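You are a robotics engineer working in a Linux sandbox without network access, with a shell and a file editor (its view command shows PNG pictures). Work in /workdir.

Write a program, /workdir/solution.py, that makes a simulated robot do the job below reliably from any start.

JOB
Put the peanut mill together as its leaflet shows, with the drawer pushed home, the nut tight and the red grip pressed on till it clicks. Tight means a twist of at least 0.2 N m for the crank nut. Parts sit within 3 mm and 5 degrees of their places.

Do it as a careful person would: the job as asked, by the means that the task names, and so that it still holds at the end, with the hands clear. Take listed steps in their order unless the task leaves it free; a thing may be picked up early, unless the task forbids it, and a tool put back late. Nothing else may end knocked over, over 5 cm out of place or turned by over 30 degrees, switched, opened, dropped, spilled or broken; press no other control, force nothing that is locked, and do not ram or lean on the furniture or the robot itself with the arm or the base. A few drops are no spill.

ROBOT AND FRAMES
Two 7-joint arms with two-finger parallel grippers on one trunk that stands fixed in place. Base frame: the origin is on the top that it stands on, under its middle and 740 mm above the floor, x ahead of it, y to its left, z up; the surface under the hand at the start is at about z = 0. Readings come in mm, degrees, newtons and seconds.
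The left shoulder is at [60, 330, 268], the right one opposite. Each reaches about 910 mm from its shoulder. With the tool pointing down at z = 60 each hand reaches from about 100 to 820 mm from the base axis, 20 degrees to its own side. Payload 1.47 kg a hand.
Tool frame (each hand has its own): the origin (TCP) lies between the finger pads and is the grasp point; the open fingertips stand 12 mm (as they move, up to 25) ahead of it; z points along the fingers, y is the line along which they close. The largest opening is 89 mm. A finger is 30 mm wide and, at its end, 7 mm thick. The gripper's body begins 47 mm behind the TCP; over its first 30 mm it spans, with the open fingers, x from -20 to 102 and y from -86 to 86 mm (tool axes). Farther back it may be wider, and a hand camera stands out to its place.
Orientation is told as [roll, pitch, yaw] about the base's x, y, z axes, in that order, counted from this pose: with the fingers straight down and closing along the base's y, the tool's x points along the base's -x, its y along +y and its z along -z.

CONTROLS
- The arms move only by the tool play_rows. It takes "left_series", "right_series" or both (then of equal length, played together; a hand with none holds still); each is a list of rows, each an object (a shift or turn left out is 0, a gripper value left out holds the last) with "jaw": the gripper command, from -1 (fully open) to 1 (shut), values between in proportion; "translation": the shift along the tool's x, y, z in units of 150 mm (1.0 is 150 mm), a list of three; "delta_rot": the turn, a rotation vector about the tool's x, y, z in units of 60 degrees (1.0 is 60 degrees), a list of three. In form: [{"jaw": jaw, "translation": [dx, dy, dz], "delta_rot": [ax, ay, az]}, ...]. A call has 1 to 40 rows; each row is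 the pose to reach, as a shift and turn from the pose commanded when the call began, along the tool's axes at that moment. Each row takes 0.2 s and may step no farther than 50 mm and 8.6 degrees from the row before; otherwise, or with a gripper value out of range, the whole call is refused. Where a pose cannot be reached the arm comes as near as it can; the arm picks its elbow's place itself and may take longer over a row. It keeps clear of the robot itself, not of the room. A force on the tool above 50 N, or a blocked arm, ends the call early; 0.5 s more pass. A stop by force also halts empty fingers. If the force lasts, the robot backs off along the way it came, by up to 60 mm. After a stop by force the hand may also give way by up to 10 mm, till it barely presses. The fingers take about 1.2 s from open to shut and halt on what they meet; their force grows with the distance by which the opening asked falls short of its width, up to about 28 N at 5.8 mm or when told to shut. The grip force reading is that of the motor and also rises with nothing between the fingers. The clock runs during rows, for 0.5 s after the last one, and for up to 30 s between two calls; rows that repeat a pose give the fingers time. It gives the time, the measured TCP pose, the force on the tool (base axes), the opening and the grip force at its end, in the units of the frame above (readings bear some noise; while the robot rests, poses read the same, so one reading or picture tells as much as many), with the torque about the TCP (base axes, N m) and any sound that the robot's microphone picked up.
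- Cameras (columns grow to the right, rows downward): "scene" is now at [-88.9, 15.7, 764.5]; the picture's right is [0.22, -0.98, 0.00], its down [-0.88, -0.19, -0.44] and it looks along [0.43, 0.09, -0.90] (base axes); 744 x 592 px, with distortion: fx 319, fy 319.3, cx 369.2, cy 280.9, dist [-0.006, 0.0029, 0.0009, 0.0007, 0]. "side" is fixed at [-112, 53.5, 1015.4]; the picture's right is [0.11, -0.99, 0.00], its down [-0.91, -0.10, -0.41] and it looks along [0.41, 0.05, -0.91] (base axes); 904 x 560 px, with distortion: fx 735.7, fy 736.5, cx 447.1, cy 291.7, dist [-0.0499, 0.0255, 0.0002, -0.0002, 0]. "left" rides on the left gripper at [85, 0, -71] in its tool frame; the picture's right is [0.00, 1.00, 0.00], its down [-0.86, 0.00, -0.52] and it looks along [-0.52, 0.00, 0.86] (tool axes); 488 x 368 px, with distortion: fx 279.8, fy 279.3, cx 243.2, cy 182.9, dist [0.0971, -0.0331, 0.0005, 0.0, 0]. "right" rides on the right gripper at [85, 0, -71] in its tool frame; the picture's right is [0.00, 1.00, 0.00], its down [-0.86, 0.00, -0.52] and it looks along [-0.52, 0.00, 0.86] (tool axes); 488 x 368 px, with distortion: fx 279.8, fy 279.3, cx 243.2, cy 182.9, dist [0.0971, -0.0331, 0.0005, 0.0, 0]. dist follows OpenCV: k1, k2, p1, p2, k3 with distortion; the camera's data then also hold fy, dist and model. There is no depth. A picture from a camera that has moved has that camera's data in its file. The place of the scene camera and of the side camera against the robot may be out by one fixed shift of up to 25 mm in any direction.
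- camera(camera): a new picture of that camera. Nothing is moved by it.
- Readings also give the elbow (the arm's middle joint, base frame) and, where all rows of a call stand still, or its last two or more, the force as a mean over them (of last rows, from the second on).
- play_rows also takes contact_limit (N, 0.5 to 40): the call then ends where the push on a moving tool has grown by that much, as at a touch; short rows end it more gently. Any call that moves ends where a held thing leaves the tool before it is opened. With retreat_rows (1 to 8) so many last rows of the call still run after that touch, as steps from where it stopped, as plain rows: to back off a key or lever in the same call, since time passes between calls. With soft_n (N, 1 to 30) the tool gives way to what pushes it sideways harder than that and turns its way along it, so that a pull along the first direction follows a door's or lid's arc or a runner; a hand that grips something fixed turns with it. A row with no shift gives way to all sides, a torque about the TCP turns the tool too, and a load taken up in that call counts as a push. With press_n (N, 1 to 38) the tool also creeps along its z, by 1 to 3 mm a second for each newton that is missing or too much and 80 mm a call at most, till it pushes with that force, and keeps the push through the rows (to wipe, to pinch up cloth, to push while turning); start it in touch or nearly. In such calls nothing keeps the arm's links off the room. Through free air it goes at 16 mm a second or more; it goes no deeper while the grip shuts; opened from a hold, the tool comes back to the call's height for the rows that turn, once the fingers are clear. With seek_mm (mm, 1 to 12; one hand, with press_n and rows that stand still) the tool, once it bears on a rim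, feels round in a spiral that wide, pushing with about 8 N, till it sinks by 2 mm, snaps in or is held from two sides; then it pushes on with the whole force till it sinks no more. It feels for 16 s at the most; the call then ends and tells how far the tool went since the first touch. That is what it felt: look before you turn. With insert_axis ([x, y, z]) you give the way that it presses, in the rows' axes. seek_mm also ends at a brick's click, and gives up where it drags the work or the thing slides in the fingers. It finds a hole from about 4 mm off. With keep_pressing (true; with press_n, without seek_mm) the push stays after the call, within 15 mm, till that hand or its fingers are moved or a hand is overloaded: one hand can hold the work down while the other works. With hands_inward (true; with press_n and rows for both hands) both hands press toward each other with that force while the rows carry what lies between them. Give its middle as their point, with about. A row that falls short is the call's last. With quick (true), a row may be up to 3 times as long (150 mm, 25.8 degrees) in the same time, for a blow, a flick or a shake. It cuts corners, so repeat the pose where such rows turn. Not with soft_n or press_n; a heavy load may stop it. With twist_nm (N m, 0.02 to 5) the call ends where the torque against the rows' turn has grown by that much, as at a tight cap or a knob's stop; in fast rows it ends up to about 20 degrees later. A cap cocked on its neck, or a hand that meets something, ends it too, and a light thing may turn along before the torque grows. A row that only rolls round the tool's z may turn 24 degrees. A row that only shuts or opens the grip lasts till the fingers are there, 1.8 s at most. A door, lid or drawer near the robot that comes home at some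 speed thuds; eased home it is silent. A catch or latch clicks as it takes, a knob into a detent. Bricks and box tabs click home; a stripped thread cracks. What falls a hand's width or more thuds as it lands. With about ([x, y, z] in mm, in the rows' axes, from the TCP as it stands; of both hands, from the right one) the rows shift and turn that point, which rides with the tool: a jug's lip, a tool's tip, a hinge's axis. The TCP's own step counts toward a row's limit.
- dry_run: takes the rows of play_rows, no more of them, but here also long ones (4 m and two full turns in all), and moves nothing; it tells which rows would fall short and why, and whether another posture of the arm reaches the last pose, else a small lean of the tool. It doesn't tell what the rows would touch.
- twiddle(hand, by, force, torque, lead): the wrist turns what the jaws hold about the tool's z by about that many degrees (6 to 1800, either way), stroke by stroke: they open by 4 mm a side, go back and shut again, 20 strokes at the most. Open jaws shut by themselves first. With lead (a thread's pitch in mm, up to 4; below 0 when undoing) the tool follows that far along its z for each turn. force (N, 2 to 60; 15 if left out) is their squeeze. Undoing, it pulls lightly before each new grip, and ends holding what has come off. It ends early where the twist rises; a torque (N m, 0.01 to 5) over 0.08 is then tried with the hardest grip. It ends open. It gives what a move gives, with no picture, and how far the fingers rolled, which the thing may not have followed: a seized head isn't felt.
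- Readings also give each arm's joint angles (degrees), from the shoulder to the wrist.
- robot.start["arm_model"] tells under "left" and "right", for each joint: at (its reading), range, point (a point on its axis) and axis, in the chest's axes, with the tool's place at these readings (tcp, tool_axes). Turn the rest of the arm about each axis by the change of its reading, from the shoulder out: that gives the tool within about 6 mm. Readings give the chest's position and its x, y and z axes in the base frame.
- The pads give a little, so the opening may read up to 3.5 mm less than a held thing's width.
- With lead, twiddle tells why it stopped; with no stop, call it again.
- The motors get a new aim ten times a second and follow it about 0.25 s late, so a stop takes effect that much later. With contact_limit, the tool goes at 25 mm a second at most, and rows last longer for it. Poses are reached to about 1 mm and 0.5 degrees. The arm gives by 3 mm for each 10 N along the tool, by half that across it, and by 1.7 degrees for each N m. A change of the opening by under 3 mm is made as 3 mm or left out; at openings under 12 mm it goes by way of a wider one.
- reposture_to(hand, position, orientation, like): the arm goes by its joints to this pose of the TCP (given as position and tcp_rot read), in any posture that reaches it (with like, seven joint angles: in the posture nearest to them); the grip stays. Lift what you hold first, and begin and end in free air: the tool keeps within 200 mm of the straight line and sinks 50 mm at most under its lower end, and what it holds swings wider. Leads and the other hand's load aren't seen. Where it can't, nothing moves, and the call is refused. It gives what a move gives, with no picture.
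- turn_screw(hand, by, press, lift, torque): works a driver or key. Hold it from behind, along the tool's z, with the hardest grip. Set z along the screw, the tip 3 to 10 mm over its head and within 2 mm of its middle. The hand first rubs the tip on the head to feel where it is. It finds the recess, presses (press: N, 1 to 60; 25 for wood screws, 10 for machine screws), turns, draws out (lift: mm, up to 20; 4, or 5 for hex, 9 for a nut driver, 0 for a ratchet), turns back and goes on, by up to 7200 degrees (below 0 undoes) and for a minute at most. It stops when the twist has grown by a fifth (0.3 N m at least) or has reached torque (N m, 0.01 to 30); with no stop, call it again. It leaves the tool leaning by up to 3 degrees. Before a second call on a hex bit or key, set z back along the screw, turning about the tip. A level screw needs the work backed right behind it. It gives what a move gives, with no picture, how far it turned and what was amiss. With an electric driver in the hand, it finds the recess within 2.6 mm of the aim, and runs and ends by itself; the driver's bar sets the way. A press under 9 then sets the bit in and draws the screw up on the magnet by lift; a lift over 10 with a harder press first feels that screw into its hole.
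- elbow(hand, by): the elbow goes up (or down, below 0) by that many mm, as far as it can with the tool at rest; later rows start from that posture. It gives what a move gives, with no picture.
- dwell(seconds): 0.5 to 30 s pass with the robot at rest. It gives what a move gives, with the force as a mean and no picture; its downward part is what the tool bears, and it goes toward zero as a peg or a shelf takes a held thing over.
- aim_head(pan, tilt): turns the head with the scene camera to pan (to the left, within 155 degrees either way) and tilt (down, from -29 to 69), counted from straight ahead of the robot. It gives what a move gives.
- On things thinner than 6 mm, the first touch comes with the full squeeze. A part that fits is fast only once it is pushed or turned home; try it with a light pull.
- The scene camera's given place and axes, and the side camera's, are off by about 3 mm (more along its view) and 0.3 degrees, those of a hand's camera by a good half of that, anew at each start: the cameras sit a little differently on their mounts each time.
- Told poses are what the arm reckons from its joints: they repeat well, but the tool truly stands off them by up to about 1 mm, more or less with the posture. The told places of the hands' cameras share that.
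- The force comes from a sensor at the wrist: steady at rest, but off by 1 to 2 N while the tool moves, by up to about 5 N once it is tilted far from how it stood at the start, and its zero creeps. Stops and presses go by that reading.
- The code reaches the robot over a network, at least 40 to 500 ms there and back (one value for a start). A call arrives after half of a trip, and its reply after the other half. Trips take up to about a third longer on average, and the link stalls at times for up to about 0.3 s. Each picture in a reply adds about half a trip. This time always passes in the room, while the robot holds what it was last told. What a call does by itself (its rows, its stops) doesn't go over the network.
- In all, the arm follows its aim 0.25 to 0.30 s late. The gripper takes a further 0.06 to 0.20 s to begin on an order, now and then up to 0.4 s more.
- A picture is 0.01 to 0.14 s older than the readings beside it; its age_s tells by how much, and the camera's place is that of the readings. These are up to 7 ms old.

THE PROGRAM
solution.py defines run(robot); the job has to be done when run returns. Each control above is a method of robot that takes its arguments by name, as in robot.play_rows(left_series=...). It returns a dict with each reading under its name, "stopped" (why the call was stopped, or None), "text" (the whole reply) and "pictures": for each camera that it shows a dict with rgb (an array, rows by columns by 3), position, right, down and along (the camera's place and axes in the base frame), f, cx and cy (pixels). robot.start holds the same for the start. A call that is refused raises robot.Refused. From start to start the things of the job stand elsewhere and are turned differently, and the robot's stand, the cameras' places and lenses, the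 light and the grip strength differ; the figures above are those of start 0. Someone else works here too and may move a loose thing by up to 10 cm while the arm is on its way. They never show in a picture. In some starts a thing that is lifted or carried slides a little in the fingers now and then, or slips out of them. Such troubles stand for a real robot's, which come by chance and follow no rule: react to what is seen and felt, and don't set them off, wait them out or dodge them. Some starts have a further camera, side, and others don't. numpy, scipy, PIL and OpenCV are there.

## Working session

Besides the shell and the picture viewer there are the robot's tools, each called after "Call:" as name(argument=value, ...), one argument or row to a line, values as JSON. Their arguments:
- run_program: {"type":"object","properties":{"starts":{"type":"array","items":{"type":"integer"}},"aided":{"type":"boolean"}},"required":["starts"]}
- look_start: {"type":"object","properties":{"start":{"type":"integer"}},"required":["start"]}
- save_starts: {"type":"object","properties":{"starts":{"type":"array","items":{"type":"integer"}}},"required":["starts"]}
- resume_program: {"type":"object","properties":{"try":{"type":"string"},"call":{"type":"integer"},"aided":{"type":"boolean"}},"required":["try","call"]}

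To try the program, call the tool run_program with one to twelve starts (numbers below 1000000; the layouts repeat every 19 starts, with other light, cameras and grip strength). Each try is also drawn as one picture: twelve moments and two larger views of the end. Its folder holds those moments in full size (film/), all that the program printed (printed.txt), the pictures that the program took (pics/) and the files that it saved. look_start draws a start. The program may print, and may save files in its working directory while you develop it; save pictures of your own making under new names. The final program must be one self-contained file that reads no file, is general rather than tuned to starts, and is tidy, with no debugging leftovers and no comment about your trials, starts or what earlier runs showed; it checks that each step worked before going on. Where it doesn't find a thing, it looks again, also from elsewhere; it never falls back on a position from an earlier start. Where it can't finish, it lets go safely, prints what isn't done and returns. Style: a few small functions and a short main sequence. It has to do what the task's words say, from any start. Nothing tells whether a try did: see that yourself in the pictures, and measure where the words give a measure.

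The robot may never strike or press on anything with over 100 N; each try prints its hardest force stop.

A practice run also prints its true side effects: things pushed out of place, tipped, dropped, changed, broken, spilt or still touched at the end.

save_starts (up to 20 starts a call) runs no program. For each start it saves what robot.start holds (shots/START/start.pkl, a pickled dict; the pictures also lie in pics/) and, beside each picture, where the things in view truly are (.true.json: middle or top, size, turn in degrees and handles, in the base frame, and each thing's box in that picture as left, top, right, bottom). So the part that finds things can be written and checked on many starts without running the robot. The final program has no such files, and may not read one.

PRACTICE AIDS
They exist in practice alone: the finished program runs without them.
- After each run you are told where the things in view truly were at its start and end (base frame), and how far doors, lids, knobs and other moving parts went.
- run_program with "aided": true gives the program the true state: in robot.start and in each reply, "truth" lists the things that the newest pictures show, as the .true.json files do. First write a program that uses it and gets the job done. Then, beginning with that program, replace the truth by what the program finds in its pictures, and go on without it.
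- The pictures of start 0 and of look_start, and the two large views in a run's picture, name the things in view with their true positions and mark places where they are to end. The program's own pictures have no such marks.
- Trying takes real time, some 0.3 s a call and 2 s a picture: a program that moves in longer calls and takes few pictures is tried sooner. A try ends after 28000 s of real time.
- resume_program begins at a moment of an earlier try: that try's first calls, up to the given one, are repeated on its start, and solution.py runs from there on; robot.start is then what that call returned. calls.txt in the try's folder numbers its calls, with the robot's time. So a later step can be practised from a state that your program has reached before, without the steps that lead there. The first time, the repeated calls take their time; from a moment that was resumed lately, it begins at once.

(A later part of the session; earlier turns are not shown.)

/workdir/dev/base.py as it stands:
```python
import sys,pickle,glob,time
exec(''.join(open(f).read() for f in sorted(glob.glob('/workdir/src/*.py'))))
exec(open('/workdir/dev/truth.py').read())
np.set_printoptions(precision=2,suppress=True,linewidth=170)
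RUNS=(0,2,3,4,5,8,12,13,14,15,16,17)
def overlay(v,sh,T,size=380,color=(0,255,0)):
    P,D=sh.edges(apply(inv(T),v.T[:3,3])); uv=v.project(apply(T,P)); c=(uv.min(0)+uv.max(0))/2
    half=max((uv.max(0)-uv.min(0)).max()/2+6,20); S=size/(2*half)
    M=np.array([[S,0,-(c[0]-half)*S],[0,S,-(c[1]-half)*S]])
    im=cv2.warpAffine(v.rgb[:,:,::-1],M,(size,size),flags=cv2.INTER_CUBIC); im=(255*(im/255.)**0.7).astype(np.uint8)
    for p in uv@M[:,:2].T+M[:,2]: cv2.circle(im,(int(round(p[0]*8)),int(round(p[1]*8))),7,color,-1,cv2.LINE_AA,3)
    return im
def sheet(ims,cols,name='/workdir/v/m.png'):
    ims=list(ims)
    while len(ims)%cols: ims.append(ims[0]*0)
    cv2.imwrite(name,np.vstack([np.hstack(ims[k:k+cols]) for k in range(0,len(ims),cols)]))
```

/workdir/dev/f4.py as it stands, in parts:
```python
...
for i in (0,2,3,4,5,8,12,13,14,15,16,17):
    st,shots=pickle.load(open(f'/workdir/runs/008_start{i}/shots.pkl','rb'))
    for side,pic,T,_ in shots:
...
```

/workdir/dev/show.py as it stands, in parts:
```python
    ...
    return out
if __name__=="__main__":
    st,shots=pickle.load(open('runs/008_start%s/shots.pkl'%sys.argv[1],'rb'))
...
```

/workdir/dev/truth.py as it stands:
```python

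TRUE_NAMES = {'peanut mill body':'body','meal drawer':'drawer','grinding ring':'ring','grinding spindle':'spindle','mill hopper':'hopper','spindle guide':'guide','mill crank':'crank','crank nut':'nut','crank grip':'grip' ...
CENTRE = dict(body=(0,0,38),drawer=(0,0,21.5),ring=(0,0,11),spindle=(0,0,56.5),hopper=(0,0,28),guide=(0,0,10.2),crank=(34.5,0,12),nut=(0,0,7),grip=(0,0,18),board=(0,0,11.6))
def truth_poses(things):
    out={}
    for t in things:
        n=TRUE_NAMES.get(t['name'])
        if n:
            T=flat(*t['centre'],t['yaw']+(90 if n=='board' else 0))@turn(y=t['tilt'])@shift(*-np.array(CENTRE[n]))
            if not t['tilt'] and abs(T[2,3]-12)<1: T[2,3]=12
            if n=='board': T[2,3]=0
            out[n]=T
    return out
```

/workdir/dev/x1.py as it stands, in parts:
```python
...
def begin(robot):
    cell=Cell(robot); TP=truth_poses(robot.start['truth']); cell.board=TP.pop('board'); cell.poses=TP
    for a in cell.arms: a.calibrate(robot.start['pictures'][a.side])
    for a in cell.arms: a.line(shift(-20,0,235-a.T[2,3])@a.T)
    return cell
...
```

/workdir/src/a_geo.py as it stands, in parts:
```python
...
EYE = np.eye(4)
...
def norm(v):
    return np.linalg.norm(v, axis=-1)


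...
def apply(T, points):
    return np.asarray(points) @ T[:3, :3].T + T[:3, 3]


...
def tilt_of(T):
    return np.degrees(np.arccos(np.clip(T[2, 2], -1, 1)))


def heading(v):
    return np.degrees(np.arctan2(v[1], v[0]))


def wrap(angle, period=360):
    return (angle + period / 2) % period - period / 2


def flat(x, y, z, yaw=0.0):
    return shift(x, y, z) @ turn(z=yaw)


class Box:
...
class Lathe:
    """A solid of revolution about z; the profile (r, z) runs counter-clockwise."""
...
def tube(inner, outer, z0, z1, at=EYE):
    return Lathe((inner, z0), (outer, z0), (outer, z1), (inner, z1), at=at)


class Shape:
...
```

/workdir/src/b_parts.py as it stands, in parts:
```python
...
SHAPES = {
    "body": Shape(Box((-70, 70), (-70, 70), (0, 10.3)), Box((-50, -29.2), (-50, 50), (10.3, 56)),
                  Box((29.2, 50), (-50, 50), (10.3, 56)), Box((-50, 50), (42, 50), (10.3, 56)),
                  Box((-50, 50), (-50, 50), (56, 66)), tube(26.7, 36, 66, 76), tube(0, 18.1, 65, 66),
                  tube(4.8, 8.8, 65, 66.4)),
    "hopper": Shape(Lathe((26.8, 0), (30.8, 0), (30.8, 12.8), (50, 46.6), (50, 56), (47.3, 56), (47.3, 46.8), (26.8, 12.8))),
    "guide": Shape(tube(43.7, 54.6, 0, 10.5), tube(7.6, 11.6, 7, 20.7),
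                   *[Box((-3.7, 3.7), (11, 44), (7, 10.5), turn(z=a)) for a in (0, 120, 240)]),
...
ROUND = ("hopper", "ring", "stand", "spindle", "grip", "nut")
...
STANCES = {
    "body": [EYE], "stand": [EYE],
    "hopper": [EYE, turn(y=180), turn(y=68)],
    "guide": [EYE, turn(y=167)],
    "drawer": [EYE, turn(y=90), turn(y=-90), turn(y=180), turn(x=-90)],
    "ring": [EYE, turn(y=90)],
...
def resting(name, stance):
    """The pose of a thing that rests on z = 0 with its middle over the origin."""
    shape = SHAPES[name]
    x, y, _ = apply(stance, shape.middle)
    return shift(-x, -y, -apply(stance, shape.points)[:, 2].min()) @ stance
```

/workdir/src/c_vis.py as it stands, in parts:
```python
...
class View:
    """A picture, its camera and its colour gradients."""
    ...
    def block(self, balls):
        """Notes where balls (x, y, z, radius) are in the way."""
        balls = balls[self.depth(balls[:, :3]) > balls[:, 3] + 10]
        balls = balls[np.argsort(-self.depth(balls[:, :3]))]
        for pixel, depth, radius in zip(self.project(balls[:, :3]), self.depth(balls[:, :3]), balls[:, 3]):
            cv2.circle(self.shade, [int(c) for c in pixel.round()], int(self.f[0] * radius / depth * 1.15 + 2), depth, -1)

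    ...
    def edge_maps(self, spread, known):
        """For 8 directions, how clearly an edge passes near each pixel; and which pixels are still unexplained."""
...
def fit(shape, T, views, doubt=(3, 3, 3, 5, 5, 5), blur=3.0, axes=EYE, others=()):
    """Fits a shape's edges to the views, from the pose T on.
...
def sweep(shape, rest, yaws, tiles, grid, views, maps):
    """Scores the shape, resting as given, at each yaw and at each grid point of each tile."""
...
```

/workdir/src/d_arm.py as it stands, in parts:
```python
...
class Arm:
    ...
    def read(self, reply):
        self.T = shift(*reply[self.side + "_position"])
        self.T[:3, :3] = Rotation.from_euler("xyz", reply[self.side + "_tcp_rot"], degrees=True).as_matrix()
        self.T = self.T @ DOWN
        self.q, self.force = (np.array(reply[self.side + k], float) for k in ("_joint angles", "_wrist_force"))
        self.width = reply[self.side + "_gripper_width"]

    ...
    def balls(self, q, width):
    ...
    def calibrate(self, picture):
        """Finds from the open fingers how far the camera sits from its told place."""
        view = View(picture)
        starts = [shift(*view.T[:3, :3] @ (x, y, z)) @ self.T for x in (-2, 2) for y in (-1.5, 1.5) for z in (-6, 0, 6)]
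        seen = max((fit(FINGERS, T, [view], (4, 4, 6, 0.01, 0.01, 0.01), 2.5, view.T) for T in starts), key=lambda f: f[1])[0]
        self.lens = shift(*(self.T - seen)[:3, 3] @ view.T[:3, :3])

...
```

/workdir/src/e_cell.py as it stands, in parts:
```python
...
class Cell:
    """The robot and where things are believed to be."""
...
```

```bash
cd /workdir && python - <<'E'
s=open('src/b_parts.py').read()
s=s.replace('Box((-70, 70), (-70, 70), (0, 10.3)), Box((-50, -29.2), (-50, 50), (10.3, 56)),\n                  Box((29.2, 50), (-50, 50), (10.3, 56)), Box((-50, 50), (42, 50), (10.3, 56)),','Box((-70, 70), (-70, 70), (0, 11.3)), Box((-50, -29.2), (-50, 50), (11.3, 56)),\n                  Box((29.2, 50), (-50, 50), (11.3, 56)), Box((-50, 50), (42, 50), (11.3, 56)),')
s=s.replace('Shape(tube(43.7, 54.6, 0, 10.5), tube','Shape(Lathe((50.8, 0), (54.6, 0), (54.6, 10.5), (43.7, 10.5), (43.7, 7), (50.8, 7)), tube')
open('src/b_parts.py','w').write(s)
E
cat > src/f_find.py <<'E'


# ---------------------------------------------------------------- finding things

TILE = 42
GRID = np.array(list(itertools.product(np.arange(-19.5, 20, 3), repeat=2)), np.float32)


def guesses(name, rest, places, views, maps, count):
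    """The best few poses of a thing that rests in the given way near one of the places."""
    shape = SHAPES[name]
    spins = 1 if name in ROUND and abs(rest[2, 2]) > 0.99 else max(16, int(shape.radius * 0.8))
    yaws = np.linspace(-4, 4, 9) if name == "board" else np.arange(spins) * 360 / spins
    scores = sweep(shape, rest, yaws, places, GRID, views, maps)
    found = []
    for k in np.argsort(-scores, None)[:400]:
        tile, yaw, cell = np.unravel_index(k, scores.shape)
        T = flat(*places[tile] + (*GRID[cell], 0), yaws[yaw]) @ rest
        if all(np.abs(apply(T, shape.hull) - apply(other, shape.hull)).max() > 14 for _, other in found):
            found.append((scores.flat[k], T))
        if len(found) == count:
            break
    return found
E
cat > dev/t6.py <<'E'
from base import *
class Rb: pass
def load(i):
    st,shots=pickle.load(open(f'/workdir/runs/008_start{i}/shots.pkl','rb')); rb=Rb(); rb.start=st; c=Cell(rb)
    for a in c.arms: a.calibrate(st['pictures'][a.side])
    V=[]
    for side,pic,T,qs in shots:
        v=View(pic,c.arms[side=='right'].lens); v.block(np.vstack([b[0] for a,(q,w) in zip(c.arms,qs) for b in a.balls(q,w)[:2]])); V.append(v)
    TP=truth_poses(st['truth'])
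    for f in glob.glob(f'/workdir/shots/{i}/pics/*.true.json'):
        import json; TP={**truth_poses(json.load(open(f))['things']),**TP}
    return c,V,TP
if __name__=='__main__':
  for i in map(int,sys.argv[1:]):
    c,V,TP=load(i); t=time.time()
    maps=[v.edge_maps(3,[]) for v in V]
    places=np.array([(x,y,0) for x in np.arange(290,400,TILE) for y in np.arange(-80,150,TILE)])
    g=guesses('board',EYE,places,V,maps,3); r=[fit(SHAPES['board'],T,V,(8,8,.1,.01,.01,1),4) for s,T in g]
    print(i,'board',[(round(s,2),round(x[1],2),(x[0]-TP['board'])[:2,3].round(1)) for (s,T),x in zip(g,r)],round(time.time()-t,1))
    known=[]
    for n in ('body','hopper','guide','drawer','ring','crank','spindle','nut','grip'):
        t=time.time(); maps=[v.edge_maps(2,known) for v in V]
        places=np.array([(x,y,12) for x in np.arange(110,560,TILE) for y in np.arange(-420,520,TILE)])
        out=[]
        for st in STANCES[n][:2 if n in('spindle','grip') else 1]:
            for s,T in guesses(n,resting(n,st),places,V,maps,4):
                T,sh,cn=fit(SHAPES[n],T,V,(4,4,1,.5,.5,5),3,others=known)
                out.append((round(s,2),round(sh,2),round(cn),round(norm(apply(T,CENTRE[n])-apply(TP[n],CENTRE[n])),1),round(wrap(heading(T[:,0])-heading(TP[n][:,0]))),T))
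        print('  ',n,round(tilt_of(TP[n])),round(time.time()-t,1),*[tuple(map(float,o[:5])) for o in out]); known.append((SHAPES[n],TP[n] if tilt_of(TP[n])<1 else min(out,key=lambda o:o[3])[5]))
E
cd dev && time python t6.py 2 3
```

```text
2 board [(np.float64(0.5), np.float64(0.46), array([0.1, 0.5])), (np.float64(0.41), np.float64(0.36), array([ 0.1, 12.7])), (np.float64(0.4), np.float64(0.34), array([ 0. , 29.1]))] 1.2
   body 0 21.1 (0.55, 0.54, 3943.0, 0.7, -90.0) (0.55, 0.54, 3987.0, 0.7, -180.0) (0.54, 0.54, 3997.0, 0.7, 90.0) (0.54, 0.54, 3969.0, 0.8, 0.0)
   hopper 0 1.1 (0.57, 0.54, 1527.0, 1.1, -170.0) (0.25, 0.17, 1550.0, 12.6, -170.0) (0.24, 0.17, 1512.0, 14.4, -170.0) (0.24, 0.17, 1524.0, 235.4, -170.0)
   guide 0 9.4 (0.58, 0.58, 2405.0, 0.8, 0.0) (0.57, 0.58, 2407.0, 0.8, 120.0) (0.57, 0.58, 2405.0, 0.8, -120.0) (0.54, 0.51, 2404.0, 0.8, 109.0)
   drawer 0 10.0 (0.45, 0.56, 1672.0, 0.6, 0.0) (0.42, 0.45, 1866.0, 25.5, -180.0) (0.35, 0.31, 1851.0, 20.0, 177.0) (0.34, 0.43, 1692.0, 6.6, 1.0)
   ring 25 0.9 (0.35, 0.32, 485.0, 6.8, -57.0) (0.3, 0.19, 528.0, 276.2, -57.0) (0.24, 0.13, 620.0, 284.0, -57.0) (0.23, 0.18, 510.0, 8.7, -57.0)
   crank 0 6.4 (0.47, 0.52, 648.0, 1.6, 0.0) (0.39, 0.33, 660.0, 2.3, 179.0) (0.34, 0.31, 540.0, 267.5, 135.0) (0.33, 0.24, 566.0, 253.0, 140.0)
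   spindle 0 12.5 (0.42, 0.47, 683.0, 0.7, 137.0) (0.21, 0.21, 414.0, 84.5, 137.0) (0.2, 0.14, 377.0, 332.6, 137.0) (0.19, 0.16, 671.0, 14.3, 137.0) (0.32, 0.28, 486.0, 184.6, 53.0) (0.29, 0.28, 506.0, 316.5, -137.0) (0.28, 0.28, 505.0, 308.0, -137.0) (0.28, 0.29, 546.0, 183.0, -134.0)
   nut 0 0.8 (0.53, 0.63, 213.0, 0.8, -160.0) (0.33, 0.26, 267.0, 277.2, -160.0) (0.27, 0.18, 221.0, 68.0, -160.0) (0.26, 0.18, 271.0, 291.9, -160.0)
   grip 82 3.5 (0.24, 0.16, 360.0, 7.9, -133.0) (0.2, 0.17, 212.0, 170.8, -133.0) (0.19, 0.16, 232.0, 328.4, -133.0) (0.18, 0.1, 246.0, 314.6, -133.0) (0.4, 0.46, 377.0, 0.7, -179.0) (0.27, 0.18, 388.0, 4.8, -1.0) (0.27, 0.21, 313.0, 328.9, -134.0) (0.26, 0.19, 375.0, 8.2, -92.0)
3 board [(np.float64(0.54), np.float64(0.47), array([0. , 0.6])), (np.float64(0.42), np.float64(0.35), array([ 0.3, 11.7])), (np.float64(0.41), np.float64(0.24), array([ 5.1, -0.6]))] 1.1
   body 0 19.7 (0.54, 0.48, 4392.0, 0.6, 180.0) (0.53, 0.49, 4220.0, 0.7, 0.0) (0.53, 0.48, 4280.0, 0.7, 90.0) (0.52, 0.48, 4239.0, 0.6, -90.0)
   hopper 0 1.0 (0.52, 0.6, 989.0, 1.3, 72.0) (0.25, 0.16, 1895.0, 203.7, 72.0) (0.23, 0.17, 1630.0, 158.4, 72.0) (0.23, 0.17, 1884.0, 298.4, 72.0)
   guide 0 8.4 (0.57, 0.56, 2389.0, 0.9, 0.0) (0.56, 0.56, 2384.0, 0.9, -120.0) (0.56, 0.56, 2388.0, 0.9, 121.0) (0.53, 0.5, 2409.0, 0.9, -110.0)
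   drawer 0 9.9 (0.51, 0.5, 2170.0, 0.6, 0.0) (0.41, 0.4, 2102.0, 23.9, -180.0) (0.34, 0.34, 2170.0, 5.3, -6.0) (0.34, 0.33, 2051.0, 7.6, 2.0)
   ring 0 0.9 (0.54, 0.55, 539.0, 1.9, 178.0) (0.26, 0.18, 543.0, 177.0, 178.0) (0.24, 0.16, 315.0, 500.2, 178.0) (0.22, 0.15, 209.0, 683.5, 178.0)
   crank 0 7.1 (0.47, 0.53, 641.0, 2.1, 0.0) (0.39, 0.36, 634.0, 2.3, -179.0) (0.31, 0.27, 558.0, 92.6, -168.0) (0.31, 0.27, 565.0, 95.9, 10.0)
   spindle 0 12.9 (0.37, 0.45, 487.0, 0.3, -73.0) (0.21, 0.17, 289.0, 192.7, -73.0) (0.19, 0.14, 518.0, 12.7, -73.0) (0.19, 0.2, 362.0, 306.1, -73.0) (0.26, 0.27, 491.0, 262.3, 12.0) (0.26, 0.27, 524.0, 282.8, 11.0) (0.25, 0.25, 471.0, 220.8, 11.0) (0.25, 0.23, 514.0, 96.8, -157.0)
   nut 0 0.7 (0.49, 0.57, 218.0, 0.6, -131.0) (0.33, 0.41, 99.0, 347.1, -131.0) (0.31, 0.34, 140.0, 194.7, -131.0) (0.27, 0.19, 235.0, 139.1, -131.0)
   grip 0 3.1 (0.3, 0.37, 108.0, 12.0, 176.0) (0.19, 0.15, 327.0, 370.0, 176.0) (0.18, 0.24, 97.0, 658.9, 176.0) (0.17, 0.15, 171.0, 563.2, 176.0) (0.24, 0.32, 113.0, 10.3, -118.0) (0.24, 0.2, 323.0, 355.0, -4.0) (0.24, 0.21, 162.0, 13.0, 175.0) (0.23, 0.39, 87.0, 655.1, -5.0)
real	2m12.482s
user	2m11.057s
sys	0m1.267s
```

```bash
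cd /workdir && wc -l src/* dev/* && cat src/a_geo.py src/b_parts.py
```

```text
   181 src/a_geo.py
    46 src/b_parts.py
   145 src/c_vis.py
   233 src/d_arm.py
    42 src/e_cell.py
    23 src/f_find.py
    16 dev/base.py
     3 dev/build.sh
    21 dev/cell0.py
    21 dev/dbg.py
    85 dev/dims.py
    13 dev/f2.py
    47 dev/f3.py
    47 dev/f4.py
    36 dev/f5.py
    17 dev/fing.py
     4 dev/fingE.pkl
     3 dev/fingE2.pkl
    22 dev/fit1.pkl
    18 dev/geo.py
    37 dev/kin.py
    29 dev/lib0.py
     9 dev/mont.py
     2 dev/p.sh
     9 dev/show.py
   181 dev/t1.py
    18 dev/t2.py
    12 dev/t3.py
    13 dev/t4.py
    14 dev/t5.py
    29 dev/t6.py
    13 dev/truth.py
   103 dev/vis.py
    88 dev/x1.py
    16 dev/x2.py
    19 dev/x_survey.py
  1615 total
"""Assembles the peanut mill: drawer, ring, spindle, hopper, guide, crank, nut, grip.

Lengths are in mm, angles in degrees, poses are 4x4 matrices. Parts are found by fitting
the edges of their shapes to the hand cameras' pictures.
"""
import itertools

import cv2
import numpy as np
from scipy.sparse.csgraph import dijkstra
from scipy.spatial.transform import Rotation

# ---------------------------------------------------------------- geometry

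EYE = np.eye(4)
UP = np.array([0.0, 0.0, 1.0])
DOWN = np.diag([-1.0, 1.0, -1.0, 1.0])
inv = np.linalg.inv


class Trouble(Exception):
    """A step did not go as planned."""


def norm(v):
    return np.linalg.norm(v, axis=-1)


def unit(v):
    return v / (norm(v)[..., None] + 1e-12)


def shift(x=0.0, y=0.0, z=0.0):
    T = np.eye(4)
    T[:3, 3] = x, y, z
    return T


def turn(x=0.0, y=0.0, z=0.0):
    """The turn by a rotation vector."""
    T = np.eye(4)
    T[:3, :3] = cv2.Rodrigues(np.radians([x, y, z]))[0]
    return T


def apply(T, points):
    return np.asarray(points) @ T[:3, :3].T + T[:3, 3]


def turn_of(T):
    return Rotation.from_matrix(T[..., :3, :3]).as_rotvec(degrees=True)


def tilt_of(T):
    return np.degrees(np.arccos(np.clip(T[2, 2], -1, 1)))


def heading(v):
    return np.degrees(np.arctan2(v[1], v[0]))


def wrap(angle, period=360):
    return (angle + period / 2) % period - period / 2


def flat(x, y, z, yaw=0.0):
    return shift(x, y, z) @ turn(z=yaw)


class Box:
    def __init__(self, x, y, z, at=EYE):
        self.lo, self.hi = np.array([x, y, z], float).T
        self.at, self.back = at, inv(at)
        points, ways = [], []
        for k in range(3):
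            n = max(1, int((self.hi[k] - self.lo[k]) / 2.5))
            along = self.lo[k] + (np.arange(n) + 0.5) / n * (self.hi[k] - self.lo[k])
            for corner in itertools.product(*[r for j, r in enumerate((x, y, z)) if j != k]):
                points.append(np.insert(np.tile(np.array(corner, float), (n, 1)), k, along, 1))
                ways.append(np.tile(EYE[k, :3], (n, 1)))
        self.points, self.ways = np.vstack(points), np.vstack(ways)

    def gap(self, points):
        q = np.abs(points - (self.lo + self.hi) / 2) - (self.hi - self.lo) / 2
        return norm(np.maximum(q, 0)) + np.minimum(q.max(-1), 0)

    def edges(self, eye):
        return self.points, self.ways


class Lathe:
    """A solid of revolution about z; the profile (r, z) runs counter-clockwise."""

    def __init__(self, *profile, at=EYE):
        self.profile = np.array(profile, float)
        self.at, self.back = at, inv(at)
        points, ways = [], []
        for r, z in self.profile[self.profile[:, 0] > 0]:
            a = np.linspace(0, 2 * np.pi, max(16, int(2.5 * r)), endpoint=False)
            points.append(np.c_[r * np.cos(a), r * np.sin(a), 0 * a + z])
            ways.append(np.c_[-np.sin(a), np.cos(a), 0 * a])
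        self.points, self.ways = np.vstack(points), np.vstack(ways)
        self.lo = np.array([0, self.profile[:, 1].min() - 30])
        solid = np.zeros(np.ceil((self.profile.max(0) + 30 - self.lo) * 8).astype(int)[::-1], np.uint8)
        cv2.fillPoly(solid, [np.round((self.profile - self.lo) * 8).astype(np.int32)], 1)
        outside, inside = (cv2.distanceTransform(m, cv2.DIST_L2, 5) for m in (1 - solid, solid))
        self.table = (outside - inside) / 8

    def gap(self, points):
        q = (np.stack([np.hypot(points[..., 0], points[..., 1]), points[..., 2]], -1) - self.lo) * 8
        k = np.clip(q, 0, np.array(self.table.shape[::-1]) - 1)
        cell = np.round(k).astype(int)
        return self.table[cell[..., 1], cell[..., 0]] + norm(q - k) / 8

    def edges(self, eye):
        """The rims, and the outline of each outer face as seen from the eye."""
        points, ways = [self.points], [self.ways]
        far, towards = np.hypot(*eye[:2]) + 1e-9, np.arctan2(eye[1], eye[0])
        for a, b in zip(self.profile, np.roll(self.profile, -1, 0)):
            dr, dz = b - a
            cos = (a[0] + dr / dz * (eye[2] - a[1])) / far if dz > 0.5 else 1
            if abs(cos) < 1:
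                n = max(1, int(norm(b - a) / 2))
                line = a + (b - a) * (np.arange(n)[:, None] + 0.5) / n
                for t in towards + np.arccos(cos), towards - np.arccos(cos):
                    plane = np.array([[np.cos(t), np.sin(t), 0], [0, 0, 1]])
                    points.append(line @ plane)
                    ways.append(np.tile(unit(b - a) @ plane, (n, 1)))
        return np.vstack(points), np.vstack(ways)


class Lines:
    """Bare edges, each given by its two ends."""
    at = back = EYE

    def __init__(self, ends):
        lines = [np.linspace(a, b, 3 + int(norm(b - a) / 1.5)) for a, b in np.array(ends)]
        self.points, self.ways = np.vstack(lines), np.vstack([unit(np.gradient(line, axis=0)) for line in lines])

    def gap(self, points):
        return np.ones(points.shape[:-1])

    def edges(self, eye):
        return self.points, self.ways


def tube(inner, outer, z0, z1, at=EYE):
    return Lathe((inner, z0), (outer, z0), (outer, z1), (inner, z1), at=at)


class Shape:
    SIGHT = np.cumsum(np.minimum(1.0 + 0.2 * np.arange(55), 2.8))

    def __init__(self, *solids):
        self.solids, self.seen = solids, {}
        points = np.vstack([apply(s.at, s.points) for s in solids])
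        self.middle = (points.min(0) + points.max(0)) / 2
        self.radius = norm(points - self.middle).max()
        self.hull = points[np.unique(np.round(points / 9), axis=0, return_index=True)[1]]
        self.points = points

    def gap(self, points):
        return np.min([s.gap(apply(s.back, points)) for s in self.solids], 0)

    def hides(self, points, eye, depth=0.3):
        return (self.gap(points[:, None] + unit(eye - points)[:, None] * self.SIGHT[:, None]) < -depth).any(1)

    def edges(self, eye, every=1):
        """Points on the edges that the eye sees, and the edges' directions there."""
        found = [(s, *s.edges(apply(s.back, eye))) for s in self.solids]
        points = np.vstack([apply(s.at, p) for s, p, _ in found])[::every]
        ways = np.vstack([w @ s.at[:3, :3].T for s, _, w in found])[::every]
        seen = ~self.hides(points, eye)
        return points[seen], ways[seen]

    def sketch(self, eye):
        """A few of the edges, as seen from about the eye's direction."""
        key = tuple(np.round(6 * unit(eye - self.middle)))
        if key not in self.seen:
            self.seen[key] = self.edges(self.middle + 50 * np.array(key), 1 + len(self.points) // 110)
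        return self.seen[key]


# ---------------------------------------------------------------- the parts (z up when assembled)

SHAPES = {
    "body": Shape(Box((-70, 70), (-70, 70), (0, 11.3)), Box((-50, -29.2), (-50, 50), (11.3, 56)),
                  Box((29.2, 50), (-50, 50), (11.3, 56)), Box((-50, 50), (42, 50), (11.3, 56)),
                  Box((-50, 50), (-50, 50), (56, 66)), tube(26.7, 36, 66, 76), tube(0, 18.1, 65, 66),
                  tube(4.8, 8.8, 65, 66.4)),
    "hopper": Shape(Lathe((26.8, 0), (30.8, 0), (30.8, 12.8), (50, 46.6), (50, 56), (47.3, 56), (47.3, 46.8), (26.8, 12.8))),
    "guide": Shape(Lathe((50.8, 0), (54.6, 0), (54.6, 10.5), (43.7, 10.5), (43.7, 7), (50.8, 7)), tube(7.6, 11.6, 7, 20.7),
                   *[Box((-3.7, 3.7), (11, 44), (7, 10.5), turn(z=a)) for a in (0, 120, 240)]),
    "drawer": Shape(Box((-27.5, -24.5), (-31, 58), (0, 39.7)), Box((24.5, 27.5), (-31, 58), (0, 39.7)),
                    Box((-27.5, 27.5), (55, 58), (0, 39.7)), Box((-27.5, 27.5), (-31, 58), (0, 3)),
                    Box((-35, 35), (-38, -31), (0, 43)),
                    Lathe((0, 38), (3.9, 38), (3.9, 49.3), (8.8, 49.3), (8.8, 56.5), (0, 56.5), at=shift(z=22) @ turn(90))),
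    "ring": Shape(tube(18.9, 26, 0, 22)),
    "stand": Shape(tube(4.8, 18, 0, 11)),
    "crank": Shape(tube(4.6, 11.1, 0, 12.4), Box((9, 78.5), (-7.1, 7.1), (0, 8.4)), tube(0, 3.6, 8.4, 24, shift(69.5))),
    "spindle": Shape(Lathe((0, 0), (4, 0), (4, 9.5), (16, 9.5), (7.5, 34), (6, 34), (6, 90.7), (4.7, 90.7), (4.7, 101),
                           (2.6, 101), (2.6, 113), (0, 113))),
    "grip": Shape(Lathe((3.8, 0), (10.6, 0), (10.6, 16.7), (13.9, 23.3), (13.9, 30.2), (7.7, 36), (0, 36), (0, 16), (3.8, 16))),
    "nut": Shape(Lathe((3.8, 0), (9, 0), (9, 4), (13.7, 4), (13.7, 14.2), (3.8, 14.2))),
    "board": Shape(Box((-170, 170), (-380, 380), (0, 12))),
}
BOARD_TOP = 12
ROUND = ("hopper", "ring", "stand", "spindle", "grip", "nut")
# The ways in which each thing can rest: turns from upright.
STANCES = {
    "body": [EYE], "stand": [EYE],
    "hopper": [EYE, turn(y=180), turn(y=68)],
    "guide": [EYE, turn(y=167)],
    "drawer": [EYE, turn(y=90), turn(y=-90), turn(y=180), turn(x=-90)],
    "ring": [EYE, turn(y=90)],
    "crank": [EYE, turn(x=90), turn(x=-90), turn(y=-9) @ turn(x=180)],
    "spindle": [EYE, turn(y=97)],
    "grip": [EYE, turn(y=82), turn(y=180)],
    "nut": [EYE, turn(y=180), turn(y=90)],
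}


def resting(name, stance):
    """The pose of a thing that rests on z = 0 with its middle over the origin."""
    shape = SHAPES[name]
    x, y, _ = apply(stance, shape.middle)
    return shift(-x, -y, -apply(stance, shape.points)[:, 2].min()) @ stance
```

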